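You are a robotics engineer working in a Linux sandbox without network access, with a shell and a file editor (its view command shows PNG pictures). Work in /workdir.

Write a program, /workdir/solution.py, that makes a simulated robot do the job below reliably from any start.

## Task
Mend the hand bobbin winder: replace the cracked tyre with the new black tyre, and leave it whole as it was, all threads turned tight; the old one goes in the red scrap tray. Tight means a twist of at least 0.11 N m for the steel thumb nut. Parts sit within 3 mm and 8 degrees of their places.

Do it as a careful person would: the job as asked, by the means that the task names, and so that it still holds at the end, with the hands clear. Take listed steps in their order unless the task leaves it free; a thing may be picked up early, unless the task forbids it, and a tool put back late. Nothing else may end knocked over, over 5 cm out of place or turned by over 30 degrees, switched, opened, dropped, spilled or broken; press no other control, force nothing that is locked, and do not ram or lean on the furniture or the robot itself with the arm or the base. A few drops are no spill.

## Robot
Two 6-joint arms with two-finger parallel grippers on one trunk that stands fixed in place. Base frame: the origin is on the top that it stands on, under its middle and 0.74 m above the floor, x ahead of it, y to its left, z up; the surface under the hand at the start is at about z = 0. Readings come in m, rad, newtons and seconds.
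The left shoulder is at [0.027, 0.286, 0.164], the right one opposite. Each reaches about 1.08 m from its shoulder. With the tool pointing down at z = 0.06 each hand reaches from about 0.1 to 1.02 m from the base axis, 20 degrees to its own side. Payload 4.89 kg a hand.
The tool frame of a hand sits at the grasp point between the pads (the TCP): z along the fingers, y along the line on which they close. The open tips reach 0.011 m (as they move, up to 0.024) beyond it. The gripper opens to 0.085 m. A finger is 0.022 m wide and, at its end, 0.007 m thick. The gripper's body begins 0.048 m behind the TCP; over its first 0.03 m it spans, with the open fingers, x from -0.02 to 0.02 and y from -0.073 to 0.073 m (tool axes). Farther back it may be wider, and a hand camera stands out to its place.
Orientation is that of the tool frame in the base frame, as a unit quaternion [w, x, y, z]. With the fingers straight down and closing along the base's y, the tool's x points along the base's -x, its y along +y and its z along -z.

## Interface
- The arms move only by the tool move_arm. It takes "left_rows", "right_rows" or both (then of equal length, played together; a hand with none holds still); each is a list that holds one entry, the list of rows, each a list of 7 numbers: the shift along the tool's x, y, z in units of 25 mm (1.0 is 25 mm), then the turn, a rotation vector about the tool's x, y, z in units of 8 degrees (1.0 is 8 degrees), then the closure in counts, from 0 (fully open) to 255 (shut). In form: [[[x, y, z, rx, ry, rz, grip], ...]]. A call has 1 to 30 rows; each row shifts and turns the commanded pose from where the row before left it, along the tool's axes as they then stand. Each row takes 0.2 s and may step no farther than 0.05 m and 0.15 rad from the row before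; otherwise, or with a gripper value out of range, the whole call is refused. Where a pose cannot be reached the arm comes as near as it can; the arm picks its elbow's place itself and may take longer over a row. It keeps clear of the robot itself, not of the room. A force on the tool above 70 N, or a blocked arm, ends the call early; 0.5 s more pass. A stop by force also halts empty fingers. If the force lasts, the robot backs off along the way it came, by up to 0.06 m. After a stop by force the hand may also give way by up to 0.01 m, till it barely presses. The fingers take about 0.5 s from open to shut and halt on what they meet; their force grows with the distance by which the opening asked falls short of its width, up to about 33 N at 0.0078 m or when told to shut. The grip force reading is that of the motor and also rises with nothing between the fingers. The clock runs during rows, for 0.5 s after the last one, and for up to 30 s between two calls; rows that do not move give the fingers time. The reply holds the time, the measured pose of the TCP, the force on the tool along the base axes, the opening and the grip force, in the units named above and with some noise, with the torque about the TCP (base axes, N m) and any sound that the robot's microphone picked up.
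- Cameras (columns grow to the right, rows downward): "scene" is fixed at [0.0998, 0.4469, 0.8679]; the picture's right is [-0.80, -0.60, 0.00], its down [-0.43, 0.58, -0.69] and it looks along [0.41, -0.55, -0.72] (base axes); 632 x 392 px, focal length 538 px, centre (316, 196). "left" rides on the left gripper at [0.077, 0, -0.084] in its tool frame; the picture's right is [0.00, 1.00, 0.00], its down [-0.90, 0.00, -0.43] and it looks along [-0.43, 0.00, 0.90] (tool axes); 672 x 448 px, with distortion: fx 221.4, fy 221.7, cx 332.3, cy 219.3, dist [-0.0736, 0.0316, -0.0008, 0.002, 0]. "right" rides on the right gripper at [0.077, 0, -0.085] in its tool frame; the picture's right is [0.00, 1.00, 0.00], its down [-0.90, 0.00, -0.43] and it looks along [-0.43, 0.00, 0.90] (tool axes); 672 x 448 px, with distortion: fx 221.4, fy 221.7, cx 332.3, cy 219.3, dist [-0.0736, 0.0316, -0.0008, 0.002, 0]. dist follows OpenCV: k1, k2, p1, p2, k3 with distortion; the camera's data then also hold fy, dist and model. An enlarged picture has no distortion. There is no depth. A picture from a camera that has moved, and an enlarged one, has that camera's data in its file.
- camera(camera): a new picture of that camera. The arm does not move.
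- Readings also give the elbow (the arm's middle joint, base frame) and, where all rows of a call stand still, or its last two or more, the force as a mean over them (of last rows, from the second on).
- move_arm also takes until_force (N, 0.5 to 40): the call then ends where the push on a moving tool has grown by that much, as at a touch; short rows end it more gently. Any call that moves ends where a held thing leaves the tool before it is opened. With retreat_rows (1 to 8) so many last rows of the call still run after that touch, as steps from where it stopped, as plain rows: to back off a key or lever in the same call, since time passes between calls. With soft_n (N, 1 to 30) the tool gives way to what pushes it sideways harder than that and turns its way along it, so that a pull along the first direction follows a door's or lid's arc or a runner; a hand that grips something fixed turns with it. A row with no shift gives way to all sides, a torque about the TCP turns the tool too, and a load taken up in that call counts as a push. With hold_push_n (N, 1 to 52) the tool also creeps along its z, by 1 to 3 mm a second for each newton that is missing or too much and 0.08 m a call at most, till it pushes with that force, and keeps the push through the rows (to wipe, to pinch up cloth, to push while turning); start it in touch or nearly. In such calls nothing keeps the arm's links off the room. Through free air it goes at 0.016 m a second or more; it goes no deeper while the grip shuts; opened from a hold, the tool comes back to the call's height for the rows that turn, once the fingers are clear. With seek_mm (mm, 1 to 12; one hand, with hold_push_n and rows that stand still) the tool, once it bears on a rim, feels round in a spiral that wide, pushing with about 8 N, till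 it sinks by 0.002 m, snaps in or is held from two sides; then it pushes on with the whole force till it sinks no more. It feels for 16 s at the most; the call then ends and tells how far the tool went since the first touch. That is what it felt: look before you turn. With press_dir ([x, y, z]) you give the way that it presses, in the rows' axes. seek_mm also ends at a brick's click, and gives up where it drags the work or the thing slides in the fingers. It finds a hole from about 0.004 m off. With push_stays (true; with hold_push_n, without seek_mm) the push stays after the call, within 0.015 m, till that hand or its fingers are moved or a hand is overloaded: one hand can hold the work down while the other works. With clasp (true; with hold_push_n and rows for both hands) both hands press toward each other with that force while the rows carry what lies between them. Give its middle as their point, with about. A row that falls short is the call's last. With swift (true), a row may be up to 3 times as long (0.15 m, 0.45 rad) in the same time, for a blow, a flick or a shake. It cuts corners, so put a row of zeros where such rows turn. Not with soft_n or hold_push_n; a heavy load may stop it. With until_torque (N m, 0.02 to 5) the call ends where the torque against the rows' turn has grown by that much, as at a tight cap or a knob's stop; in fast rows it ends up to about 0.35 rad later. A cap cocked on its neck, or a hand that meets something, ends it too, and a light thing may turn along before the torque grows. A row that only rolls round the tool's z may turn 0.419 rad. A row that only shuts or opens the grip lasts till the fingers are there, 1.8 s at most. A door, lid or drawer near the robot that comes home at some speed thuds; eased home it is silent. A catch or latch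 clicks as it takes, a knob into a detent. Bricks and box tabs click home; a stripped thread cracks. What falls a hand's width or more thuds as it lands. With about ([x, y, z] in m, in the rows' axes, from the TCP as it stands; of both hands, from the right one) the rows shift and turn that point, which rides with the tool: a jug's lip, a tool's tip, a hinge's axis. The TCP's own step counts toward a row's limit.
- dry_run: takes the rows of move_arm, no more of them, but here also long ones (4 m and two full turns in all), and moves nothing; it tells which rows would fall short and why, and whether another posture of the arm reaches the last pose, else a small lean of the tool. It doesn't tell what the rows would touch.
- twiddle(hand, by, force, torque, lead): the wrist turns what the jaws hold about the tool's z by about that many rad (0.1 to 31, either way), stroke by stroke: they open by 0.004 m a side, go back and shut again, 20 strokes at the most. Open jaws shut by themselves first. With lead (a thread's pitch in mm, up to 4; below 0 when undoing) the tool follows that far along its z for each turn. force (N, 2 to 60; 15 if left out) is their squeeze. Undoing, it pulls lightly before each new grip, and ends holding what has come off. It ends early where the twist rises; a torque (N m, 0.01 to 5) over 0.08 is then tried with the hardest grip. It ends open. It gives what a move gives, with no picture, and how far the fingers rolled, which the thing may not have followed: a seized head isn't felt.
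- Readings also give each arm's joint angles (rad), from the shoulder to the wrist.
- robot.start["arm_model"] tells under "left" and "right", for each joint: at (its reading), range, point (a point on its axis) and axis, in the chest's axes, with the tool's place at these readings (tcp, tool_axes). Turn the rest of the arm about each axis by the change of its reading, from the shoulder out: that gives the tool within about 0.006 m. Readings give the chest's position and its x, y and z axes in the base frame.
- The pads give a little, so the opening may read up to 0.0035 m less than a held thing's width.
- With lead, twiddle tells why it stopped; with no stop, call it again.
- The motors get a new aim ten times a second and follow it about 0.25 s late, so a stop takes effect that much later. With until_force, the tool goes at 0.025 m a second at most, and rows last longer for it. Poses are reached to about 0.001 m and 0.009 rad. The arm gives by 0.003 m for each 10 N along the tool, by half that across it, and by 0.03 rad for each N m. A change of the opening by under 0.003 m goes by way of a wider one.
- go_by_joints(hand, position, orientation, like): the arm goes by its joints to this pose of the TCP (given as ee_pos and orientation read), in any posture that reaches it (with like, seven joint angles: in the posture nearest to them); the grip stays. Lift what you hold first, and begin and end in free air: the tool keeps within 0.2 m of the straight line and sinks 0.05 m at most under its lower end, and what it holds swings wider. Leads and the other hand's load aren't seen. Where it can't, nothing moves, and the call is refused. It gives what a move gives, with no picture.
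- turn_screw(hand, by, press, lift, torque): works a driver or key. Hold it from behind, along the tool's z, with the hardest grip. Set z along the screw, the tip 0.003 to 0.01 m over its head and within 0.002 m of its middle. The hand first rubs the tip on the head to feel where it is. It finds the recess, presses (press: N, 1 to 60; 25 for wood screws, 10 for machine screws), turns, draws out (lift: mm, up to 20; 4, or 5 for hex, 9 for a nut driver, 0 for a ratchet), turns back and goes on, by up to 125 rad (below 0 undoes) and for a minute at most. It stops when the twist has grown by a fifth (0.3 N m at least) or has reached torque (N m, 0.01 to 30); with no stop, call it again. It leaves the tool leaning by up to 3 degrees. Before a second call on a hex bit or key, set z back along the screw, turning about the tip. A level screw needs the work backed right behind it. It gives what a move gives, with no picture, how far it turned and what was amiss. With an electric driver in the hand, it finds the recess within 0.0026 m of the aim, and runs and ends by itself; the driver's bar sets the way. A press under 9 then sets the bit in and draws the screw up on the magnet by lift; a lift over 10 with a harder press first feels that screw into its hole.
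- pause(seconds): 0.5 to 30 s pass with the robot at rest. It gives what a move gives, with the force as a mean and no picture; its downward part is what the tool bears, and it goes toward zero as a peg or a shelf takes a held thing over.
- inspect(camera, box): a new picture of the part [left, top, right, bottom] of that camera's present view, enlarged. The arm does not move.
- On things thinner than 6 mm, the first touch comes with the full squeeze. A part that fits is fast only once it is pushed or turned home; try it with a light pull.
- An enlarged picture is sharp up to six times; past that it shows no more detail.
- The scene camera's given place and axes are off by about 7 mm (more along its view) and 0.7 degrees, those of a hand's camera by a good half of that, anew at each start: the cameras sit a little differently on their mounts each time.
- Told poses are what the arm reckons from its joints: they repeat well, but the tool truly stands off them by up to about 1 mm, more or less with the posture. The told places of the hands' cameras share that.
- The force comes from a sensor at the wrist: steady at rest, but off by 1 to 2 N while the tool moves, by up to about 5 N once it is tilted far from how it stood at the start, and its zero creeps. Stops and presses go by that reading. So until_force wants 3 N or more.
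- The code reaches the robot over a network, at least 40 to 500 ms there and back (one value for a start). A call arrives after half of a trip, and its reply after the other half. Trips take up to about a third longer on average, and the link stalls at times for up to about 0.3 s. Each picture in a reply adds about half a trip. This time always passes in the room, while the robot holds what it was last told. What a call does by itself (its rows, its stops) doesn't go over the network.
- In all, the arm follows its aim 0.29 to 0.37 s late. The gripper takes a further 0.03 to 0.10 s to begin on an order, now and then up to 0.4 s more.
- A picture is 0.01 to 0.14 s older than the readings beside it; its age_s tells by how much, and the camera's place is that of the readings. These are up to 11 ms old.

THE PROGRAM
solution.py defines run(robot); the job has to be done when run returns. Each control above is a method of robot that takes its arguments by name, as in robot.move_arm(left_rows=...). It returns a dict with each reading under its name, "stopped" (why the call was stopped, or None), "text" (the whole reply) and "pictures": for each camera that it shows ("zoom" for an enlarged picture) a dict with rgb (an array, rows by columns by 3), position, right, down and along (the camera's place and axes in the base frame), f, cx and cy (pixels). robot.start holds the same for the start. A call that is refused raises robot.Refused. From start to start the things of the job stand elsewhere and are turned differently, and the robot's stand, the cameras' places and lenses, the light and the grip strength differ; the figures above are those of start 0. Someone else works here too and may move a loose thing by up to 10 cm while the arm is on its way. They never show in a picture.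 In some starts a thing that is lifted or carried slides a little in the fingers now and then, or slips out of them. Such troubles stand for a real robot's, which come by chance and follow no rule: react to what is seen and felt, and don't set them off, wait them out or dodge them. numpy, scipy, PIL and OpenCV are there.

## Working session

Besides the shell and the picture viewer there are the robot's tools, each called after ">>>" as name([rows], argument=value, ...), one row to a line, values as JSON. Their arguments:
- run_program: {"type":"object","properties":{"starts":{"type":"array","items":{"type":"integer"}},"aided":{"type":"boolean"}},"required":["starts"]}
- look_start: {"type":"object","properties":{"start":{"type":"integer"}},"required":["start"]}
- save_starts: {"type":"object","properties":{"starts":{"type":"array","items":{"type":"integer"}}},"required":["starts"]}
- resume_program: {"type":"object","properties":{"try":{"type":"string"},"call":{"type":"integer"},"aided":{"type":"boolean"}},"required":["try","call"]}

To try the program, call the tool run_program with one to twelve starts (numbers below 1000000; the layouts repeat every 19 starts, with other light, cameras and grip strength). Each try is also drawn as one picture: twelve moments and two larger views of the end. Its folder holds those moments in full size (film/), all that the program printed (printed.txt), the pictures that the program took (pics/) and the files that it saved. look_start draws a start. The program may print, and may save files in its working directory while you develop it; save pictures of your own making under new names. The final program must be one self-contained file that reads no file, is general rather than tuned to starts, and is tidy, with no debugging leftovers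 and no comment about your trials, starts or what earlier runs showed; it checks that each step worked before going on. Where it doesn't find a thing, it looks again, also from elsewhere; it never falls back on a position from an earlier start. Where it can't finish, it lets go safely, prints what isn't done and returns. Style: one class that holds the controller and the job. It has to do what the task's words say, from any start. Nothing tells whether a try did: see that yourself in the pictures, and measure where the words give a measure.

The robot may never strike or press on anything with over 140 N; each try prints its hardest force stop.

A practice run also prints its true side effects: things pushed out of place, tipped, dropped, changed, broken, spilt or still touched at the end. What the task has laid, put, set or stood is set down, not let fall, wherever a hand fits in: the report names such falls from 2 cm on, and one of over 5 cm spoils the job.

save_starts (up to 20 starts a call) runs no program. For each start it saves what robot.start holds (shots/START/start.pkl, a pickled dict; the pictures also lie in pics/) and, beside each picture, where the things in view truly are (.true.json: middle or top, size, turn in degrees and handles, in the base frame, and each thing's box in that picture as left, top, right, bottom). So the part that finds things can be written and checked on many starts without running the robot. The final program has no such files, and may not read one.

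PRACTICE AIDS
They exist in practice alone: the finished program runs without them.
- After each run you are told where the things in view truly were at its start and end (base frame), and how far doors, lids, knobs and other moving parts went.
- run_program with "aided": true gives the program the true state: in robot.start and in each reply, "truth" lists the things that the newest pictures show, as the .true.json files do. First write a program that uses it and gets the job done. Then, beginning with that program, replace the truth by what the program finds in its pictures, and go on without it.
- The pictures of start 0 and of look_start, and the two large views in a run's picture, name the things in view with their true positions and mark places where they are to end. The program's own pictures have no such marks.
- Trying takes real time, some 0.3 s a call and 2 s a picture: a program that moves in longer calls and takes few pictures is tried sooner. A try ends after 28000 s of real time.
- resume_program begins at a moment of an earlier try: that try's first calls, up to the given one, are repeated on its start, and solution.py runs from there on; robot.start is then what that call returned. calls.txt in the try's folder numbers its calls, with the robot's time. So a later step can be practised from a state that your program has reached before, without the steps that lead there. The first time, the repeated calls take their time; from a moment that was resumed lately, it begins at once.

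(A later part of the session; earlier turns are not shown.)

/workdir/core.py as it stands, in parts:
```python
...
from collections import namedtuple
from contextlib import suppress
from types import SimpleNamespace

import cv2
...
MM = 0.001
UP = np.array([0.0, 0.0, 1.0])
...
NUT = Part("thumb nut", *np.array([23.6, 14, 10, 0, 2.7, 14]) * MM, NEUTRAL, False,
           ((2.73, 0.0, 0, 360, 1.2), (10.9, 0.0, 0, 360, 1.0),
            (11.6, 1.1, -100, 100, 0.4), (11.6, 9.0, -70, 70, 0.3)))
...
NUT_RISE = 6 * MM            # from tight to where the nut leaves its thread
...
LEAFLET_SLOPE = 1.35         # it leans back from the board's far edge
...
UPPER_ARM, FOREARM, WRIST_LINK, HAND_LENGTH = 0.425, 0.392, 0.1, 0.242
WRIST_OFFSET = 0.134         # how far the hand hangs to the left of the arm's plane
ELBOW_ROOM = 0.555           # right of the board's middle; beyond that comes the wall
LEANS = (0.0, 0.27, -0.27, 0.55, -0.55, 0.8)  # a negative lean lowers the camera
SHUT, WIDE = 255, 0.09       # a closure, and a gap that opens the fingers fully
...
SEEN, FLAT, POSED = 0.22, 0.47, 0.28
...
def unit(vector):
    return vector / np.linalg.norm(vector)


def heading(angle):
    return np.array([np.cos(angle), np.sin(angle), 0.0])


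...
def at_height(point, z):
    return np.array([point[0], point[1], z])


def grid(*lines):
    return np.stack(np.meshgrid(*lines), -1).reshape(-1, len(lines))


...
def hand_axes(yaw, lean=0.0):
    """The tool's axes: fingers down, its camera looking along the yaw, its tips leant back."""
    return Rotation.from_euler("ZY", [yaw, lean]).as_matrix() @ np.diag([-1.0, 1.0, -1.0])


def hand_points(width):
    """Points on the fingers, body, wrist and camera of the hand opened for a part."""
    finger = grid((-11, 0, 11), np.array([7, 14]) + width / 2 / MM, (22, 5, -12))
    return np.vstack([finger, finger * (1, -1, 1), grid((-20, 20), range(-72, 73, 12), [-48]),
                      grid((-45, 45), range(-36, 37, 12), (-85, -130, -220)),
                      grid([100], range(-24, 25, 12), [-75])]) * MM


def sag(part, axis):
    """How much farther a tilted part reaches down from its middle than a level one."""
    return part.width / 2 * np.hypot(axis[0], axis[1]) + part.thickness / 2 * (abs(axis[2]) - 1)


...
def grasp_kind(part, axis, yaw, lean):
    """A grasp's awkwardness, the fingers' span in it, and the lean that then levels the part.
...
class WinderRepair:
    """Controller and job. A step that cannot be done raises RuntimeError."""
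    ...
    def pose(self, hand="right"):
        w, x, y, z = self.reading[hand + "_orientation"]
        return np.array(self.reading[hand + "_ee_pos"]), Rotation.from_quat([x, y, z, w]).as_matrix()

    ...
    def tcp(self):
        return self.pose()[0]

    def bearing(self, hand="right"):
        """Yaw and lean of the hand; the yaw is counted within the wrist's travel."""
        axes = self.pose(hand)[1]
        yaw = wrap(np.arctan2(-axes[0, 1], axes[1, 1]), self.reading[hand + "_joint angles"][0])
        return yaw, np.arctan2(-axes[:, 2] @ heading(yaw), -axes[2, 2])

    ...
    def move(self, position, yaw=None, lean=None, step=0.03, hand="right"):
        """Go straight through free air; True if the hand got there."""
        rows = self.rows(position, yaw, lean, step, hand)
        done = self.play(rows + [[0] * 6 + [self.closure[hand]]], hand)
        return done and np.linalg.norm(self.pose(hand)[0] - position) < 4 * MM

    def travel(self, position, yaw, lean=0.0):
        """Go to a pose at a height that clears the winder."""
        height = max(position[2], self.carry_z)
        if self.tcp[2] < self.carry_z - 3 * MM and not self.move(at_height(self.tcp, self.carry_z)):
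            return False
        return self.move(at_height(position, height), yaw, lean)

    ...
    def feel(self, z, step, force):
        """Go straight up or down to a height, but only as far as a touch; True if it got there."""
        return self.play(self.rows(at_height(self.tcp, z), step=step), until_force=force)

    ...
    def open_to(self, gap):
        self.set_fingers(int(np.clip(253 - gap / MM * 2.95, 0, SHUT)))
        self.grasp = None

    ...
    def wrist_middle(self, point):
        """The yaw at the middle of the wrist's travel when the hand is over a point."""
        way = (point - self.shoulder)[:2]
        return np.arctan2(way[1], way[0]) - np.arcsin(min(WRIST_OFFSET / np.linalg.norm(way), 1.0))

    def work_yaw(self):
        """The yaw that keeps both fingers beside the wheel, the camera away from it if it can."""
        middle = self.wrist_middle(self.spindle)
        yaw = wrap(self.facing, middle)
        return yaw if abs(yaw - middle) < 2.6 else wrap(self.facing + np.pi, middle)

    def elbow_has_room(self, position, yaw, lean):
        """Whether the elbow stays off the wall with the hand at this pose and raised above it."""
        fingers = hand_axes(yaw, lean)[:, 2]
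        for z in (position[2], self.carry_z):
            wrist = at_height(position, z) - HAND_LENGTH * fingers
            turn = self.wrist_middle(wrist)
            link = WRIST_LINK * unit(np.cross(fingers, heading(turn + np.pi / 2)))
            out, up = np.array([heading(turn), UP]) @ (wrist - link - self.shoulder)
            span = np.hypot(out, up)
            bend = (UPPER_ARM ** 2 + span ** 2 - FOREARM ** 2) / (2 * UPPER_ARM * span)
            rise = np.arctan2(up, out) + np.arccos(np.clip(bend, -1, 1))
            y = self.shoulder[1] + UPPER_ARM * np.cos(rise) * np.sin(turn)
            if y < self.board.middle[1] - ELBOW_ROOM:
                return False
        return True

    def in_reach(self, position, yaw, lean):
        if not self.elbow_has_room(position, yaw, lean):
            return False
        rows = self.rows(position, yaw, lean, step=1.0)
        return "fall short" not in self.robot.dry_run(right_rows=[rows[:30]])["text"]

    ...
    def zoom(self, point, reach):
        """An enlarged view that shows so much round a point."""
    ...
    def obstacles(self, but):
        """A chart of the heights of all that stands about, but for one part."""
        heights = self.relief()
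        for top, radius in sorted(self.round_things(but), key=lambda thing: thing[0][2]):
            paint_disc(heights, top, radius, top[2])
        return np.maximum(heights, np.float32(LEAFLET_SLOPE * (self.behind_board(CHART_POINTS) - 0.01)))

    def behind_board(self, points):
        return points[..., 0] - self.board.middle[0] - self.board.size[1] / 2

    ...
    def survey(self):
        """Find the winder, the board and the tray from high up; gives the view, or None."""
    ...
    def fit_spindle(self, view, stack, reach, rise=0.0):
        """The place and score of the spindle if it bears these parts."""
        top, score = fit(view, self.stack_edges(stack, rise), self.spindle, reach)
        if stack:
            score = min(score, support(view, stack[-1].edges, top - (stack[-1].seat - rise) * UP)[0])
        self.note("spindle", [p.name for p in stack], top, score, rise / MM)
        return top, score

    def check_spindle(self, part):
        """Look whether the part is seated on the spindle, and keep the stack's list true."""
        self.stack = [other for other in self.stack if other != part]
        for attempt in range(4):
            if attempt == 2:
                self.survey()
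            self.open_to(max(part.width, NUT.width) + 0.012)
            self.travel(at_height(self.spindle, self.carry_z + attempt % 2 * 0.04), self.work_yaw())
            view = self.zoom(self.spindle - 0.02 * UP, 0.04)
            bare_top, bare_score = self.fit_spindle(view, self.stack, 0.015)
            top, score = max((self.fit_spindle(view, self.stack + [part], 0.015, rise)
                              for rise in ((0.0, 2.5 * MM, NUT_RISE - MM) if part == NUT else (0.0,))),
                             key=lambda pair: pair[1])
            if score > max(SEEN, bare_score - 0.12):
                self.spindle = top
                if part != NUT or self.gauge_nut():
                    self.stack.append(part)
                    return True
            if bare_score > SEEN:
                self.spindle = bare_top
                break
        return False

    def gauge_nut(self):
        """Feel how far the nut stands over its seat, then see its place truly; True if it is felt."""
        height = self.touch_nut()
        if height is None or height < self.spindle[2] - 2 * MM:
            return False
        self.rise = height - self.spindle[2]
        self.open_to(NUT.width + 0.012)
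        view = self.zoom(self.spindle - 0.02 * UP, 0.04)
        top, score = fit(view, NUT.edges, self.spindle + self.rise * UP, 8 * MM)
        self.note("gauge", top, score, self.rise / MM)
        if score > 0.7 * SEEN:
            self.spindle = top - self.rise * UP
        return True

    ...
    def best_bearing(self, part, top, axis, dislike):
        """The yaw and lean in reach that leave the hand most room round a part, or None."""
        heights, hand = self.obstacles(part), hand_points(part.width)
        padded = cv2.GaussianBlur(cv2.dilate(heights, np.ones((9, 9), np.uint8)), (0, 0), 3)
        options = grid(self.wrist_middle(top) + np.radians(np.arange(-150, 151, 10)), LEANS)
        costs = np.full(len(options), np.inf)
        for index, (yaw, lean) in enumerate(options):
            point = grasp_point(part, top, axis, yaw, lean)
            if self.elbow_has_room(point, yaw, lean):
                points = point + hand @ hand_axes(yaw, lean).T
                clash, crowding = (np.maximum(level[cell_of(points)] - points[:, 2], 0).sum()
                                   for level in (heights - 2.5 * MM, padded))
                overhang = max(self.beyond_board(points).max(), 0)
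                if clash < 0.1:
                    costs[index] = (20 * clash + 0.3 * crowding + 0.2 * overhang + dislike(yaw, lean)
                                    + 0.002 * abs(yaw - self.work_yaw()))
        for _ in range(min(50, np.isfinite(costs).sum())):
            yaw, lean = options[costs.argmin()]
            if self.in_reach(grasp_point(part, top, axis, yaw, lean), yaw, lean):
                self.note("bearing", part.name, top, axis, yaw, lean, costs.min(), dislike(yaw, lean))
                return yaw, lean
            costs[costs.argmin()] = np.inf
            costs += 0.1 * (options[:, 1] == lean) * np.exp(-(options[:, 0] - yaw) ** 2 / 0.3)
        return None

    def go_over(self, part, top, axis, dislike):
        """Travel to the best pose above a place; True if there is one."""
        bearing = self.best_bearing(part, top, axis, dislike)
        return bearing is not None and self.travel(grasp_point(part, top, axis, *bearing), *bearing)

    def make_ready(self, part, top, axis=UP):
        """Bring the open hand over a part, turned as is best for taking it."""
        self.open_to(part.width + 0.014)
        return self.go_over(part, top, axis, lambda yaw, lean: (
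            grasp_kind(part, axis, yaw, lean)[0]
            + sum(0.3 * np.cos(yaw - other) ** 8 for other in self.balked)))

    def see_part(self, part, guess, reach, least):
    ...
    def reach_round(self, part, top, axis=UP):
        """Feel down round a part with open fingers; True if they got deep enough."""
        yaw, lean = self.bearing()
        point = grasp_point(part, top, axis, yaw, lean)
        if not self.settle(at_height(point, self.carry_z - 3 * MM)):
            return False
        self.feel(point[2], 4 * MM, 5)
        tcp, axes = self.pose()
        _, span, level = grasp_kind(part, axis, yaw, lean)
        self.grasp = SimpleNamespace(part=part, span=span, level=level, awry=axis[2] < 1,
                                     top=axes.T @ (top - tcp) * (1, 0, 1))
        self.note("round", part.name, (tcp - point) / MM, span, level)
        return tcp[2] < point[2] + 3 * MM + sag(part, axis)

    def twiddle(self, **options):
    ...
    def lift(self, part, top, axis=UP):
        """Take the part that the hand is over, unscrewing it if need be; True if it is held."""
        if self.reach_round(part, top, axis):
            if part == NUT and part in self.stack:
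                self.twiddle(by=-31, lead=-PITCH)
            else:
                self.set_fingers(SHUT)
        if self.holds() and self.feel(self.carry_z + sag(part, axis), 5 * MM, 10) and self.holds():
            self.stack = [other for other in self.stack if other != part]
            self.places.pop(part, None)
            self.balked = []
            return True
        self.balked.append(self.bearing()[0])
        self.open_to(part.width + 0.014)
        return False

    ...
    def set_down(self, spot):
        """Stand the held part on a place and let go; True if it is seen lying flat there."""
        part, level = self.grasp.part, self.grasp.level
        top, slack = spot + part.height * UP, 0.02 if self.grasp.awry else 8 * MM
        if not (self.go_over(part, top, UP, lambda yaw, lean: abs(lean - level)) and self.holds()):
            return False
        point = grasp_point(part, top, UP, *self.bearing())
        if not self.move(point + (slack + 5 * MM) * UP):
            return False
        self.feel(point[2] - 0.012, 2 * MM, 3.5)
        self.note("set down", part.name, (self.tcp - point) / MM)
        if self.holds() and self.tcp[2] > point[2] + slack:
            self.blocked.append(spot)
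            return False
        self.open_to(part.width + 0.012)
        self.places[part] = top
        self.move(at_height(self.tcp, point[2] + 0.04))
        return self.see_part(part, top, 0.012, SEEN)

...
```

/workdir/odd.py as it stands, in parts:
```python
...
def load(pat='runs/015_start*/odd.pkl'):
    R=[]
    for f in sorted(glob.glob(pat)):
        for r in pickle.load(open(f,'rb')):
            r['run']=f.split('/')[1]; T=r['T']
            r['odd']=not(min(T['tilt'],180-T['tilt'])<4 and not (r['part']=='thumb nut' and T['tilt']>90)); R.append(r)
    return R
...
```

```bash
cd /workdir && sed -n '183,425p' runs/017_start10/log.txt | grep -v "colour\| dry \|sightings\|bearing.*0.1009\|bearing.*0.100" | sed 's/inspect.*cracked/inspect cracked/; s/base\[[^ ]* [^ ]* [^ ]*//' | cut -c1-165 | awk '!/inspect/ || ($0 ~ /cracked/ && substr($0,index($0,"cracked"))!=p) {print} /inspect.*cracked/{p=substr($0,index($0,"cracked"))}' | head -150
```

```text
  #135 move_arm t=420.1 n=1 p=[0.3787, 0.2317, 0.034] j7=0.525 F=[-1.1, 0.3, -0.1] Tz=0.01 gap=0.0312
  #136 move_arm t=424.4 n=17 p=[0.3787, 0.2315, 0.1154] j7=0.525 F=[-0.1, 0.5, 0.1] Tz=0.0 gap=0.0312
INJECT cracked tyre row 3/4
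  #137 move_arm t=427.6 n=10 p=[0.347, 0.2419, 0.1158] j7=0.976 F=[-0.1, 1.4, 0.2] Tz=0.01 gap=0.0
  #138 camera black tyre[0.362, -0.041, 0.014]/0 brass flange[0.332, -0.157, 0.013]/0 teal bobbin[0.212, -0.157, 0.015]/0 nut[0.273, -0.147, 0.016]/0 cracked tyre[0.
  #139 move_arm t=429.3 n=1 p=[0.347, 0.2419, 0.1157] j7=0.976 F=[-0.4, 0.6, 0.2] Tz=0.01 gap=0.044
  #140 move_arm t=432.8 n=13 p=[0.2714, -0.0371, 0.1159] j7=-0.815 F=[-0.5, 0.7, 0.2] Tz=0.0 gap=0.044
  #141 inspect cracked tyre[0.353, 0.24, 0.024]/136  tray[0.293, 0.24, 0.02]/0
433s spindle [cracked tyre] [0.2717, -0.0461, 0.0803] 0.082 0.000
433s spindle [] [0.2719, -0.0363, 0.0803] 0.352 0.000
  #142 move_arm t=434.8 n=1 p=[0.2715, -0.0369, 0.1158] j7=-0.813 F=[-0.6, 0.7, 0.4] Tz=0.01 gap=0.0852
  #143 move_arm t=438.3 n=13 p=[0.3301, 0.0012, 0.3407] j7=0.689 F=[0.4, 0.6, 0.4] Tz=0.0 gap=0.0852
  #147 move_arm t=443.4 n=4 p=[0.3291, -0.0807, 0.3788] j7=0.546 F=[-0.6, 0.3, 0.1] Tz=0.01 gap=0.0852
  #148 camera black tyre[0.362, -0.041, 0.014]/0 brass flange[0.332, -0.157, 0.013]/0 teal bobbin[0.212, -0.157, 0.015]/0 nut[0.273, -0.147, 0.016]/0 cracked tyre[0.
443s change [0.354, 0.238, 0.0178] 0.173
  #149 move_arm t=445.1 n=1 p=[0.3291, -0.0804, 0.3787] j7=0.546 F=[0.4, 0.4, 0.2] Tz=0.02 gap=0.0452
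445s bearing cracked tyre [0.354, 0.238, 0.0178] [0.0, 0.0, 1.0] 0.440 0.000 0.047 0.000
  #151 move_arm t=449.4 n=15 p=[0.3545, 0.239, 0.116] j7=0.525 F=[0.0, -0.2, 0.1] Tz=0.01 gap=0.0452
  #152 inspect cracked tyre[0.353, 0.24, 0.024]/136 tray[0.293, 0.24, 0.02]/0 
449s part cracked tyre [0.3503, 0.2425, 0.0198] 0.200
  #153 move_arm t=451.2 n=1 p=[0.3545, 0.2389, 0.1161] j7=0.525 F=[0.5, 0.3, -0.1] Tz=0.0 gap=0.0452
  #155 move_arm t=453.2 n=4 p=[0.3539, 0.2384, 0.115] j7=0.867 F=[-0.7, 0.7, 0.3] Tz=0.01 gap=0.0452
  #158 move_arm t=457.6 n=14 p=[0.354, 0.2384, 0.1155] j7=-0.871 F=[-0.4, -0.4, 0.2] Tz=0.01 gap=0.0452
  #161 move_arm t=461.8 n=13 p=[0.354, 0.2384, 0.1155] j7=-2.445 F=[-0.5, 0.8, -0.3] Tz=0.0 gap=0.0452
462s lie cracked tyre [0.3526, 0.2408, 0.0244] [0.6866, -0.0213, 0.7267] 0.391 0.383 3
  #163 move_arm t=467.4 n=1 p=[0.354, 0.2384, 0.1154] j7=-2.445 F=[-0.1, 0.6, -0.4] Tz=0.01 gap=0.0452
467s bearing cracked tyre [0.3526, 0.2408, 0.0294] [0.6866, -0.0213, 0.7267] -0.079 0.800 0.061 0.015
  #165 move_arm t=474.0 n=27 p=[0.3692, 0.2389, 0.1157] j7=0.67 F=[-0.9, -0.7, 0.0] Tz=-0.14 gap=0.0452
  #166 move_arm t=475.3 n=2 p=[0.3693, 0.2388, 0.1156] j7=0.661 F=[-1.5, -1.4, 0.2] Tz=-0.2 gap=0.0452
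  #167 move_arm t=476.5 n=2 p=[0.3697, 0.2402, 0.1124] j7=0.663 F=[-1.6, -1.2, 0.5] Tz=-0.17 gap=0.0452
  #168 move_arm t=480.6 n=19 p=[0.3665, 0.2452, 0.1003] j7=0.67 F=[-0.7, -0.7, 0.0] Tz=-0.12 gap=0.0452 STOP stopped in row 13 (right hand): the arm was blocked (for
481s round cracked tyre [-3.0, 5.78, 62.99] 0.032 0.039
481s bearing cracked tyre [0.3526, 0.2408, 0.0294] [0.0, 0.0, 1.0] 1.666 0.000 0.001 0.000
  #170 move_arm t=482.2 n=2 p=[0.3669, 0.2453, 0.1153] j7=0.686 F=[-1.5, -1.1, -0.1] Tz=-0.18 gap=0.0452
  #171 move_arm t=486.1 n=15 p=[0.3524, 0.2405, 0.115] j7=-0.698 F=[-0.2, -0.4, 0.2] Tz=0.0 gap=0.0452
486s part cracked tyre [0.3529, 0.245, 0.0198] 0.194
  #173 move_arm t=487.9 n=1 p=[0.3523, 0.2405, 0.115] j7=-0.696 F=[-0.2, -0.4, -0.2] Tz=0.02 gap=0.0452
  #175 move_arm t=491.8 n=13 p=[0.3524, 0.2405, 0.1151] j7=0.871 F=[-0.8, 0.7, 0.5] Tz=0.02 gap=0.0452
  #178 move_arm t=496.2 n=14 p=[0.3524, 0.2405, 0.1146] j7=-0.873 F=[-0.2, 0.7, 0.1] Tz=0.02 gap=0.0452
  #181 move_arm t=500.4 n=13 p=[0.3522, 0.2406, 0.1165] j7=-2.447 F=[0.2, 0.4, -0.5] Tz=0.02 gap=0.0452
500s lie cracked tyre [0.3523, 0.2412, 0.0236] [0.6483, 0.009, 0.7613] 0.396 0.366 3
  #183 move_arm t=505.7 n=1 p=[0.3522, 0.2406, 0.1165] j7=-2.445 F=[0.3, 0.2, -0.4] Tz=0.02 gap=0.0452
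506s bearing cracked tyre [0.3523, 0.2412, 0.0286] [0.6483, 0.009, 0.7613] 0.270 0.800 0.323 0.269
  #185 move_arm t=511.9 n=25 p=[0.3685, 0.2465, 0.1152] j7=0.407 F=[-1.3, -1.7, -0.3] Tz=-0.14 gap=0.0452
  #186 move_arm t=513.2 n=2 p=[0.3691, 0.2456, 0.1162] j7=0.405 F=[-2.2, -1.0, 0.1] Tz=-0.05 gap=0.0452
  #187 move_arm t=514.5 n=2 p=[0.3684, 0.2451, 0.1127] j7=0.407 F=[-1.1, -1.7, 0.4] Tz=-0.15 gap=0.0452
  #188 move_arm t=519.4 n=20 p=[0.3651, 0.2508, 0.0861] j7=0.412 F=[-0.8, -1.5, 0.4] Tz=-0.16 gap=0.0452 STOP stopped in row 17 (right hand): the arm was blocked (fo
519s round cracked tyre [-3.66, 5.04, 49.79] 0.032 0.114
519s bearing cracked tyre [0.3523, 0.2412, 0.0286] [0.0, 0.0, 1.0] 1.667 0.000 0.002 0.000
  #190 move_arm t=521.0 n=2 p=[0.3651, 0.2504, 0.1152] j7=0.426 F=[-1.5, -0.4, 0.2] Tz=-0.02 gap=0.0452
  #191 move_arm t=524.5 n=13 p=[0.3517, 0.2416, 0.116] j7=-0.7 F=[-0.5, 0.5, 0.4] Tz=0.02 gap=0.0452
524s part cracked tyre [0.3529, 0.2444, 0.0198] 0.194
  #193 move_arm t=526.3 n=1 p=[0.3518, 0.2416, 0.1158] j7=-0.698 F=[-0.4, 0.3, 0.4] Tz=0.01 gap=0.0452
  #195 move_arm t=530.1 n=13 p=[0.3523, 0.2411, 0.1152] j7=0.871 F=[-0.9, 0.5, -0.1] Tz=0.02 gap=0.0452
  #198 move_arm t=534.5 n=14 p=[0.3522, 0.2411, 0.1151] j7=-0.873 F=[-0.1, 0.7, 0.5] Tz=0.01 gap=0.0452
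  #201 move_arm t=538.8 n=13 p=[0.3522, 0.2411, 0.1155] j7=-2.44 F=[-1.0, 1.0, -0.8] Tz=0.0 gap=0.0452
539s lie cracked tyre [0.3525, 0.2409, 0.0241] [0.6806, -0.0141, 0.7325] 0.391 0.352 3
  #203 move_arm t=544.5 n=1 p=[0.3522, 0.2411, 0.1154] j7=-2.44 F=[-0.7, 0.7, -0.6] Tz=0.0 gap=0.0452
544s bearing cracked tyre [0.3525, 0.2409, 0.0291] [0.6806, -0.0141, 0.7325] -0.428 0.800 0.428 0.391
  #205 move_arm t=551.4 n=29 p=[0.3681, 0.2339, 0.1151] j7=0.995 F=[-0.6, -0.6, 0.2] Tz=-0.13 gap=0.0452
  #206 move_arm t=552.7 n=2 p=[0.3679, 0.2338, 0.1169] j7=0.995 F=[0.1, -0.7, -0.1] Tz=-0.12 gap=0.0452
  #207 move_arm t=554.0 n=2 p=[0.3681, 0.2339, 0.1119] j7=0.995 F=[-1.0, 0.0, 0.4] Tz=-0.09 gap=0.0452
  #208 move_arm t=558.8 n=19 p=[0.367, 0.2344, 0.042] j7=0.988 F=[-0.6, -0.5, -0.6] Tz=-0.15 gap=0.0452 STOP stopped in row 19 (right hand): touch
559s round cracked tyre [-0.95, 0.58, 5.02] 0.032 0.089
  #209 move_arm t=560.8 n=1 p=[0.3678, 0.2335, 0.0433] j7=0.988 F=[-0.1, -3.0, 3.3] Tz=-0.16 gap=0.01
  #210 move_arm t=562.1 n=1 p=[0.3672, 0.2345, 0.0416] j7=0.99 F=[-0.9, -1.0, 0.3] Tz=-0.19 gap=0.0456
562s bearing cracked tyre [0.3525, 0.2409, 0.0291] [0.0, 0.0, 1.0] 1.491 0.000 0.001 0.000
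  #212 move_arm t=564.1 n=4 p=[0.3667, 0.2341, 0.1152] j7=0.997 F=[-1.1, -0.5, -0.7] Tz=-0.16 gap=0.0456
  #213 move_arm t=568.2 n=16 p=[0.3527, 0.2409, 0.1156] j7=-0.527 F=[0.0, 0.5, -0.1] Tz=0.01 gap=0.0456
  #214 inspect cracked tyre[0.347, 0.243, 0.025]/90 tray[0.283, 0.237, 0.02]/0 
568s part cracked tyre [0.3441, 0.2443, 0.0198] 0.145
  #215 move_arm t=570.0 n=1 p=[0.3527, 0.2409, 0.1156] j7=-0.525 F=[0.0, 0.2, -1.0] Tz=0.01 gap=0.0456
  #217 move_arm t=573.4 n=11 p=[0.3527, 0.2409, 0.1152] j7=0.874 F=[-0.4, 0.8, -1.2] Tz=0.01 gap=0.0456
  #220 move_arm t=577.8 n=14 p=[0.3528, 0.2409, 0.1154] j7=-0.876 F=[-0.6, 0.7, -0.3] Tz=0.01 gap=0.0456
  #223 move_arm t=582.0 n=13 p=[0.3531, 0.241, 0.1151] j7=-2.442 F=[-0.8, 0.2, -0.7] Tz=0.02 gap=0.0456
582s lie cracked tyre [0.3467, 0.2431, 0.026] [-0.37, -0.93, 0.04] 0.362 0.280 3
  #225 move_arm t=587.8 n=1 p=[0.3531, 0.2409, 0.1152] j7=-2.442 F=[-0.7, 0.3, -0.6] Tz=0.02 gap=0.0456
588s bearing cracked tyre [0.3467, 0.2431, 0.031] [-0.37, -0.93, 0.04] 1.151 -0.550 0.306 0.305
  #227 move_arm t=592.5 n=18 p=[0.3412, 0.2321, 0.1161] j7=-0.19 F=[1.0, 1.1, -1.1] Tz=0.0 gap=0.0456
  #228 move_arm t=593.8 n=2 p=[0.3418, 0.2314, 0.116] j7=-0.194 F=[0.8, 0.6, -1.3] Tz=0.01 gap=0.0456
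  #229 move_arm t=595.1 n=2 p=[0.3419, 0.2316, 0.1118] j7=-0.194 F=[0.9, 0.8, -0.6] Tz=0.01 gap=0.0456
  #230 move_arm t=599.6 n=18 p=[0.3414, 0.2323, 0.043] j7=-0.192 F=[-0.6, 0.9, 1.3] Tz=0.04 gap=0.046
600s round cracked tyre [-0.2239, 0.702, 0.6107] 0.032 0.974
  #231 move_arm t=605.5 n=1 p=[0.3413, 0.2324, 0.0429] j7=-0.185 F=[0.6, 0.9, -0.7] Tz=0.05 gap=0.0344
  #232 move_arm t=606.7 n=1 p=[0.3414, 0.2324, 0.0429] j7=-0.185 F=[0.9, 0.5, -0.1] Tz=0.02 gap=0.0456
607s bearing cracked tyre [0.3467, 0.2431, 0.031] [0.0, 0.0, 1.0] 1.849 0.000 0.046 0.045
  #234 move_arm t=608.8 n=4 p=[0.3411, 0.2321, 0.1149] j7=-0.185 F=[0.5, 1.4, -1.8] Tz=-0.04 gap=0.0456
  #235 move_arm t=611.2 n=8 p=[0.3467, 0.2426, 0.1154] j7=-0.871 F=[-0.2, 0.2, -0.6] Tz=0.0 gap=0.0456
  #236 inspect cracked tyre[0.348, 0.243, 0.025]/90 tray[0.286, 0.255, 0.02]/0 
611s part cracked tyre [0.3428, 0.2477, 0.0198] 0.128
  #237 move_arm t=612.9 n=1 p=[0.3468, 0.2427, 0.1155] j7=-0.869 F=[-0.4, -0.1, 0.0] Tz=0.0 gap=0.0456
  #239 move_arm t=616.9 n=14 p=[0.3468, 0.243, 0.1156] j7=0.867 F=[-0.7, 0.8, 0.5] Tz=0.0 gap=0.0456
  #242 move_arm t=621.3 n=14 p=[0.3467, 0.2429, 0.1151] j7=-0.869 F=[-0.3, 0.9, -0.1] Tz=0.01 gap=0.0456
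  #245 move_arm t=625.5 n=13 p=[0.3465, 0.2431, 0.1153] j7=-2.445 F=[-0.2, 1.0, -0.2] Tz=0.0 gap=0.0456
626s lie cracked tyre [0.348, 0.2437, 0.0267] [-0.42, -0.91, 0.02] 0.352 0.300 3
  #247 move_arm t=631.5 n=1 p=[0.3465, 0.243, 0.1154] j7=-2.445 F=[-0.9, 1.0, -0.2] Tz=0.01 gap=0.0456
632s bearing cracked tyre [0.348, 0.2437, 0.0317] [-0.42, -0.91, 0.02] 1.150 -0.550 0.609 0.608
  #249 move_arm t=636.3 n=18 p=[0.3431, 0.2321, 0.1157] j7=-0.192 F=[0.3, 0.7, -1.0] Tz=-0.03 gap=0.0456
  #250 move_arm t=637.6 n=2 p=[0.3429, 0.2322, 0.1156] j7=-0.194 F=[0.4, 0.9, -0.3] Tz=-0.03 gap=0.0456
  #251 move_arm t=638.9 n=2 p=[0.343, 0.232, 0.1128] j7=-0.192 F=[0.6, 0.9, -0.8] Tz=-0.01 gap=0.0456
  #252 move_arm t=643.4 n=18 p=[0.3434, 0.2326, 0.0432] j7=-0.194 F=[0.5, 0.3, -0.4] Tz=0.01 gap=0.0456
643s round cracked tyre [0.4691, 0.3769, 0.1146] 0.032 0.994
  #253 move_arm t=649.2 n=1 p=[0.3434, 0.2326, 0.0434] j7=-0.194 F=[0.5, 0.3, -0.4] Tz=0.01 gap=0.0344
  #254 move_arm t=650.5 n=1 p=[0.3434, 0.2326, 0.0434] j7=-0.194 F=[0.6, 1.0, -1.2] Tz=-0.01 gap=0.0464
650s bearing cracked tyre [0.348, 0.2437, 0.0317] [0.0, 0.0, 1.0] 2.023 0.000 0.058 0.056
  #256 move_arm t=652.5 n=4 p=[0.3436, 0.2325, 0.1149] j7=-0.194 F=[1.3, 1.1, -0.7] Tz=0.02 gap=0.0464
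  #257 move_arm t=655.2 n=9 p=[0.3478, 0.2439, 0.1153] j7=-1.047 F=[0.0, 0.0, -0.1] Tz=0.01 gap=0.0464
  #258 inspect cracked tyre[0.35, 0.243, 0.025]/90 tray[0.289, 0.254, 0.02]/0 
655s part cracked tyre [0.348, 0.2437, 0.0317] 0.000
  #259 move_arm t=657.7 n=1 p=[0.3479, 0.2439, 0.1155] j7=-1.045 F=[-0.2, 0.3, 0.1] Tz=0.0 gap=0.0452
  #261 move_arm t=661.9 n=15 p=[0.348, 0.2438, 0.1156] j7=0.874 F=[-0.1, 1.7, -0.2] Tz=-0.01 gap=0.0452
  #264 move_arm t=666.2 n=14 p=[0.3479, 0.2441, 0.1155] j7=-0.874 F=[-0.5, 1.2, 0.8] Tz=0.0 gap=0.0452
  #267 move_arm t=670.5 n=13 p=[0.3478, 0.244, 0.1154] j7=-2.438 F=[0.3, 0.5, -0.4] Tz=0.01 gap=0.0452
670s lie cracked tyre [0.3497, 0.2434, 0.0263] [-0.41, -0.91, 0.03] 0.341 0.249 3
  #269 move_arm t=676.2 n=1 p=[0.3478, 0.244, 0.1153] j7=-2.436 F=[-0.1, 1.0, -0.4] Tz=0.0 gap=0.0452
676s bearing cracked tyre [0.3497, 0.2434, 0.0313] [-0.41, -0.91, 0.03] -1.645 0.800 0.838 0.830
  #271 move_arm t=683.4 n=30 p=[0.3486, 0.2289, 0.1166] j7=1.401 F=[-0.8, 0.6, 0.1] Tz=-0.07 gap=0.0452
  #272 move_arm t=685.9 n=8 p=[0.3483, 0.2259, 0.1161] j7=2.609 F=[0.9, 0.4, -1.9] Tz=0.04 gap=0.0452
  #273 move_arm t=687.1 n=2 p=[0.3492, 0.2263, 0.1161] j7=2.608 F=[1.2, -0.1, -1.0] Tz=0.06 gap=0.0452
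  #274 move_arm t=688.4 n=2 p=[0.3477, 0.2264, 0.113] j7=2.609 F=[1.0, 0.2, -1.1] Tz=0.04 gap=0.0452
  #275 move_arm t=692.9 n=19 p=[0.3478, 0.2259, 0.0507] j7=2.606 F=[0.7, 0.4, -1.5] Tz=-0.01 gap=0.0452 STOP stopped in row 18 (right hand): touch
693s round cracked tyre [-0.69, -0.43, 11.61] 0.032 -0.739
  #276 move_arm t=694.5 n=1 p=[0.3494, 0.2266, 0.0539] j7=2.606 F=[1.8, 1.3, 5.3] Tz=0.05 gap=0.0
  #277 move_arm t=696.3 n=1 p=[0.3489, 0.2263, 0.0534] j7=2.606 F=[0.8, 0.2, -1.3] Tz=0.02 gap=0.046
696s bearing cracked tyre [0.3497, 0.2434, 0.0313] [0.0, 0.0, 1.0] 2.020 0.000 0.153 0.151
  #279 move_arm t=698.3 n=4 p=[0.3489, 0.2266, 0.1129] j7=2.609 F=[0.9, 0.6, -1.5] Tz=0.02 gap=0.046
  #280 move_arm t=704.8 n=28 p=[0.3501, 0.243, 0.1149] j7=-1.049 F=[-0.3, 0.4, 0.0] Tz=0.0 gap=0.046
  #281 inspect cracked tyre[0.356, 0.269, 0.014]/0 tray[0.312, 0.204, 0.02]/0 
705s part cracked tyre [0.356, 0.2701, 0.0198] 0.551
705s bearing cracked tyre [0.356, 0.2701, 0.0198] [0.0, 0.0, 1.0] 2.034 0.270 0.251 0.227
  #283 move_arm t=707.3 n=3 p=[0.3542, 0.2731, 0.1154] j7=-0.956 F=[-0.7, -0.4, 0.0] Tz=0.06 gap=0.046
707s part cracked tyre [0.3562, 0.2702, 0.0198] 0.561
  #285 move_arm t=709.3 n=2 p=[0.3542, 0.273, 0.1165] j7=-0.956 F=[-0.5, 0.2, -1.0] Tz=0.04 gap=0.046
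  #286 move_arm t=710.5 n=2 p=[0.355, 0.2737, 0.1123] j7=-0.956 F=[-0.1, 0.3, 0.0] Tz=0.04 gap=0.046
  #287 move_arm t=715.3 n=19 p=[0.3548, 0.2743, 0.0369] j7=-0.956 F=[-0.4, 0.6, 0.0] Tz=0.05 gap=0.046
715s round cracked tyre [0.13, 1.09, 0.03] 0.032 0.269
  #288 move_arm t=716.7 n=1 p=[0.3547, 0.2744, 0.0371] j7=-0.956 F=[-0.6, -0.2, -0.2] Tz=0.07 gap=0.032
  #289 move_arm t=720.8 n=16 p=[0.3546, 0.2742, 0.1151] j7=-0.956 F=[-0.5, 0.5, -1.5] Tz=0.02 gap=0.032
  #290 move_arm t=724.9 n=16 p=[0.3484, 0.2353, 0.1154] j7=0.967 F=[-0.4, 0.9, -0.1] Tz=0.01 gap=0.032
  #291 camera black tyre[0.362, -0.041, 0.014]/0 brass flange[0.332, -0.157, 0.013]/0 teal bobbin[0.212, -0.157, 0.015]/0 nut[0.273, -0.147, 0.016]/0 cracked tyre[0.
725s bearing cracked tyre [0.3104, 0.2045, 0.0238] [0.0, 0.0, 1.0] 1.513 0.270 0.001 0.001
  #293 move_arm t=729.0 n=12 p=[0.311, 0.2074, 0.1148] j7=-0.463 F=[-0.4, 0.7, 0.7] Tz=0.05 gap=0.032
  #294 move_arm t=730.6 n=4 p=[0.3106, 0.2085, 0.0542] j7=-0.459 F=[-1.0, 0.0, 0.1] Tz=0.06 gap=0.032
  #295 move_arm t=733.2 n=13 p=[0.3109, 0.2088, 0.0407] j7=-0.457 F=[0.0, 0.7, 0.9] Tz=0.04 gap=0.032 STOP stopped in row 9 (right hand): touch
733s set down cracked tyre [0.2649, 0.8294, -0.195]
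  #296 move_arm t=734.5 n=1 p=[0.3109, 0.2088, 0.0407] j7=-0.457 F=[-0.1, 0.5, 0.8] Tz=0.04 gap=0.0436
  #297 move_arm t=736.0 n=3 p=[0.3113, 0.2082, 0.0809] j7=-0.459 F=[-0.6, 0.5, -0.7] Tz=0.05 gap=0.0436
```

```bash
cd /workdir && python3 - <<'E'
s=open('core.py').read()
def rep(a,b,n=1):
    global s
    assert s.count(a)==n,(s.count(a),a)
    s=s.replace(a,b)
old=s[s.index('def hand_points('):s.index('def sag(')]
rep(old,'''@lru_cache
def hand_points(span):
    """Points on the body, wrist and camera of the hand, and on its fingers as they shut to a span."""
    finger = grid((-11, 0, 11), np.array([2, 6, 10, 14]) + span / 2 / MM, (22, 5, -12))
    return np.vstack([finger, finger * (1, -1, 1), grid((-20, 20), range(-72, 73, 12), [-48]),
                      grid((-45, 45), range(-36, 37, 12), (-85, -130, -220)),
                      grid([100], range(-24, 25, 12), [-75])]) * MM


''')
rep('''from contextlib import suppress
''','''from contextlib import suppress
from functools import lru_cache
''')
old=s[s.index('    def elbow_has_room('):s.index('    def in_reach(')]
rep(old,'''    def arm_has_room(self, position, yaw, lean):
        """Whether the elbow stays off the wall and the wrist off the leaflet, at and above a pose."""
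        fingers = hand_axes(yaw, lean)[:, 2]
        for z in (position[2], self.carry_z):
            wrist = at_height(position, z) - HAND_LENGTH * fingers
            turn = self.wrist_middle(wrist)
            left = heading(turn + np.pi / 2)
            joint = wrist - WRIST_LINK * unit(np.cross(fingers, left))
            joints = np.array([wrist, joint, joint - WRIST_OFFSET * left])
            headroom = joints[:, 2] - LEAFLET_SLOPE * self.behind_board(joints)
            out, up = np.array([heading(turn), UP]) @ (joint - self.shoulder)
            span = np.hypot(out, up)
            bend = (UPPER_ARM ** 2 + span ** 2 - FOREARM ** 2) / (2 * UPPER_ARM * span)
            rise = np.arctan2(up, out) + np.arccos(np.clip(bend, -1, 1))
            y = self.shoulder[1] + UPPER_ARM * np.cos(rise) * np.sin(turn)
            self.dbg = joints, headroom
            if y < self.board.middle[1] - ELBOW_ROOM or headroom.min() < WRIST_ROOM:
                return False
        return True

''')
rep('elbow_has_room','arm_has_room',2)
rep('''LEANS = (''','''WRIST_ROOM = 0.09            # from the wrist's joints down to the leaflet
LEANS = (''')
rep('''        heights, hand = self.obstacles(part), hand_points(part.width)
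''','''        heights = self.obstacles(part)
''')
rep('''                points = point + hand @ hand_axes(yaw, lean).T
''','''                span = grasp_kind(part, axis, yaw, lean)[1]
                points = point + hand_points(span) @ hand_axes(yaw, lean).T
''')
rep('''                if clash < 0.1:
                    costs[index] = (20 * clash + 0.3 * crowding''','''                if clash < 0.15:
                    costs[index] = (20 * clash + 0.2 * crowding''')
rep('''        self.open_to(part.width + 0.014)
        return self.go_over(part, top, axis, lambda yaw, lean: (
            grasp_kind(part, axis, yaw, lean)[0]
            + sum(0.3 * np.cos(yaw - other) ** 8 for other in self.balked)))
''','''        arrived = self.go_over(part, top, axis, lambda yaw, lean: (
            grasp_kind(part, axis, yaw, lean)[0]
            + sum(0.5 * np.cos(yaw - other) ** 8 for other in self.balked)))
        self.open_to(grasp_kind(part, axis, *self.bearing())[1] + 0.014)
        return arrived
''')
rep('''        return tcp[2] < point[2] + 3 * MM + sag(part, axis)
''','''        return tcp[2] < point[2] + 4 * MM + (sag(part, axis) if span != part.width else 0.0)
''')
rep('''        self.balked.append(self.bearing()[0])
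        self.open_to(part.width + 0.014)
''','''        self.balked.append(self.bearing()[0])
        self.open_to(grasp_kind(part, axis, *self.bearing())[1] + 0.014)
''')
rep('''        if not self.move(point + (slack + 5 * MM) * UP):
            return False
        self.feel(point[2] - 0.012, 2 * MM, 3.5)
''','''        if self.feel(point[2] + slack + 5 * MM, 5 * MM, 6):
            self.feel(point[2] - 0.012, 2 * MM, 3.5)
''')
old=s[s.index('    def check_spindle('):s.index('    def gauge_nut(')]
rep(old,'''    def check_spindle(self, part):
        """Look whether the part is seated on the spindle, and keep the stack's list true."""
        others = [other for other in self.stack if other != part]
        rises = (0.0, 2.5 * MM, NUT_RISE - MM) if part == NUT else (0.0,)
        for attempt in range(4):
            if attempt == 2:
                self.survey()
            self.open_to(max(part.width, NUT.width) + 0.012)
            self.travel(at_height(self.spindle, self.carry_z + attempt % 2 * 0.04), self.work_yaw())
            view = self.zoom(self.spindle - 0.02 * UP, 0.04)
            bare_top, bare_score = self.fit_spindle(view, others, 0.015)
            top, score = max((self.fit_spindle(view, others + [part], 0.015, rise) for rise in rises),
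                             key=lambda pair: pair[1])
            if score > max(SEEN, bare_score - 0.12):
                self.spindle = top
                if part != NUT or self.gauge_nut():
                    self.stack = others + [part]
                    return True
            if bare_score > SEEN:
                self.spindle = bare_top
                break
        self.stack = others
        return False

''')
open('core.py','w').write(s)
E
cat > t30.py <<'E'
from lies import *
np.set_printoptions(precision=3,suppress=True,linewidth=200)
S=pickle.load(open('runs/017_start10/states.pkl','rb')); st=S[152]
J=C.WinderRepair.__new__(C.WinderRepair); vars(J).update(st); print(J.board)
C.WRIST_ROOM=9
for p,y,l,t in (((0.3693,0.2388,0.1156),-0.079,0.8,'free'),((0.3665,0.2452,0.1003),-0.079,0.8,'blocked'),((0.3691,0.2456,0.1162),0.27,0.8,'free'),((0.3651,0.2508,0.0861),0.27,0.8,'blocked'),((0.367,0.2344,0.042),-0.428,0.8,'free'),((0.43,0.3,0.035),1.5,0,'vert'),((0.43,0.0,0.035),1.5,0,'vert'),((0.43,-0.3,0.035),1.5,0,'vert')):
    J.arm_has_room(np.array(p),y,l); print(t,J.dbg[0].ravel(),J.dbg[1])
for f in sorted(glob.glob('runs/017_start*/states.pkl')):
    S=pickle.load(open(f,'rb')); b=S[max(S)]['board']; print(f,b.middle,b.size,round(b.angle,3))
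E
python3 t30.py
```

```text
namespace(middle=array([ 0.273, -0.   ,  0.   ]), size=array([0.72 , 0.321]), angle=np.float64(1.5678022883008198), fill=np.float64(0.9670350328010657))
free [0.542 0.225 0.284 0.483 0.168 0.341 0.575 0.071 0.341] [0.137 0.274 0.149]
blocked [0.54  0.231 0.269 0.48  0.174 0.325 0.573 0.078 0.325] [0.126 0.262 0.136]
free [0.536 0.292 0.285 0.485 0.237 0.351 0.584 0.146 0.351] [0.146 0.281 0.148]
blocked [0.532 0.297 0.255 0.482 0.241 0.32  0.581 0.151 0.32 ] [0.121 0.255 0.122]
free [0.525 0.162 0.211 0.456 0.102 0.25  0.544 0.001 0.25 ] [0.087 0.22  0.101]
vert [0.43  0.3   0.277 0.37  0.22  0.277 0.478 0.14  0.277] [0.282 0.362 0.217]
vert [ 0.43   0.     0.277  0.348 -0.057  0.277  0.424 -0.167  0.277] [0.282 0.393 0.289]
vert [ 0.43  -0.3    0.277  0.33  -0.296  0.277  0.325 -0.43   0.277] [0.282 0.417 0.423]
runs/017_start0/states.pkl [ 0.371 -0.005  0.   ] [0.718 0.318] 1.556
runs/017_start1/states.pkl [0.324 0.044 0.   ] [0.716 0.324] 1.571
runs/017_start10/states.pkl [ 0.273 -0.     0.   ] [0.72  0.321] 1.568
runs/017_start17/states.pkl [ 0.324 -0.102  0.   ] [0.718 0.32 ] 1.562
runs/017_start2/states.pkl [0.323 0.097 0.   ] [0.718 0.318] 1.571
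runs/017_start3/states.pkl [ 0.372 -0.105  0.   ] [0.714 0.32 ] 1.571
runs/017_start7/states.pkl [ 0.376 -0.101  0.   ] [0.718 0.32 ] 1.571
runs/017_start9/states.pkl [ 0.274 -0.007  0.   ] [0.717 0.322] 1.568
```

```bash
cd /workdir && wc -l core.py && cat build.sh && cat devtail.py && cat strip.py
```

```text
1190 core.py
#!/bin/sh
# build.sh dev [inject] | final
cd /workdir
if [ "$1" = final ]; then python3 strip.py; else cat core.py devtail.py | sed "s/^INJECT = 0.0/INJECT = ${2:-0.0}/" > solution.py; fi
python3 -c "import ast;ast.parse(open('solution.py').read())" && wc -l solution.py


# ======== development only ========
import time as _time, pickle as _pickle, traceback as _tb
np.set_printoptions(precision=4, suppress=True, linewidth=200)
def _fmt(x):
    if isinstance(x, (float, np.floating)): return f"{x:.3f}"
    if isinstance(x, np.ndarray): return str(np.round(x, 4 if np.abs(x).max() < 0.9 else 2).tolist())
    if isinstance(x, (list, tuple)): return "[" + " ".join(_fmt(v) for v in x) + "]"
    return str(x)
INJECT = 0.0
class _Spy:
    def __init__(s, robot):
        s._r = robot; s.start = robot.start; s.Refused = robot.Refused; s.f = open("log.txt", "w", buffering=1); s.n = 0; s.t = 0; s.job = None; s.states = {}; s.drops = {}; s.rng = np.random.default_rng(int(robot.start['pictures']['right']['rgb'].sum()) % 100000)
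    def __getattr__(s, name):
        def call(**kw):
            s.n += 1
            if name in ("inspect", "camera") and s.job is not None:
                s.states[s.n] = {k: v for k, v in vars(s.job).items() if k not in ("robot", "lens", "overview", "reading", "places", "stack", "grasp")}
                s.states[s.n] = _pickle.loads(_pickle.dumps(s.states[s.n]))
                s.states[s.n].update(reading={k: v for k, v in s.job.reading.items() if k not in ("pictures", "truth", "arm_model")}, places={p.name: t for p, t in s.job.places.items()}, stack=[p.name for p in s.job.stack], grasp=s.job.grasp and dict(vars(s.job.grasp), part=s.job.grasp.part.name))
            J = s.job
            if INJECT and name == "move_arm" and list(kw) == ["right_rows"] and J.holds() and not J.grasp.awry and J.tcp[2] > J.carry_z - 0.005:
                rows = [list(r) for r in kw["right_rows"][0]]; nm = J.grasp.part.name
                if np.linalg.norm(np.sum(rows, 0)[:2]) > 0.8 and len(rows) < 22 and s.drops.get(nm, 0) < 2 and s.rng.random() < INJECT:
                    s.drops[nm] = s.drops.get(nm, 0) + 1; k = int(s.rng.integers(len(rows)))
                    rows += [[0] * 6 + [255] for _ in range(6)]
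                    for r in rows[k:k + 3]: r[6] = 120
                    kw["right_rows"] = [rows]; s.f.write(f"INJECT {nm} row {k}/{len(rows) - 6}\n")
            r = getattr(s._r, name)(**kw)
            s.t = r.get("time_s", s.t)
            if r.get("pictures") and r.get("truth") is not None: s.truth = r["truth"]
            if "right_ee_pos" in r and name != "dry_run":
                rows = kw.get("right_rows")
                s.f.write(f"  #{s.n} {name} t={s.t} n={len(rows[0]) if rows else ''} p={r['right_ee_pos']} j7={r['right_joint angles'][6]} F={r['right_ft_force']} Tz={r['right_ft_torque'][2]} gap={r['right_finger_gap']}"
                          + (f" STOP {r['stopped'].replace('the force on the tool changed by as much as was asked; the commanded pose now lies on the row','touch').split(chr(39)+'s line')[0]}" if r["stopped"] else "") + (f" rolled {r.get('fingers rolled')}" if name == "twiddle" else "") + "".join(f" {k}={v}" for k, v in r.items() if "sound" in k or "heard" in k) + "\n")
            elif name == "dry_run":
                s.f.write(f"  #{s.n} dry {r['text'][:100]!r}\n")
            else:
                s.f.write(f"  #{s.n} {name} " + " ".join(f"{t['name'].replace('steel thumb ','').replace('red scrap ','').replace('hand winder ','')}{t['centre']}/{t.get('tilt')}" for t in r.get("truth") or [] if any(k in t["name"] for k in ("nut", "tyre", "flange", "teal", "tray", "base"))) + "\n")
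            return r
        return call
def run(robot):
    spy = _Spy(robot)
    WinderRepair.note = lambda self, *a: spy.f.write(f"{spy.t:.0f}s " + " ".join(_fmt(v) for v in a) + "\n")
    job = WinderRepair(spy); spy.job = job
    try:
        job.run()
    except Exception:
        print(_tb.format_exc()[-900:]); spy.f.write(_tb.format_exc())
    _pickle.dump(spy.states, open("states.pkl", "wb"))
import re
s=open('core.py').read()
s=s.replace('''    def note(self, *things):
        pass

''','')
s=''.join(l for l in s.splitlines(True) if not l.strip().startswith('self.note('))
assert 'note(' not in s
open('solution.py','w').write(s)
```

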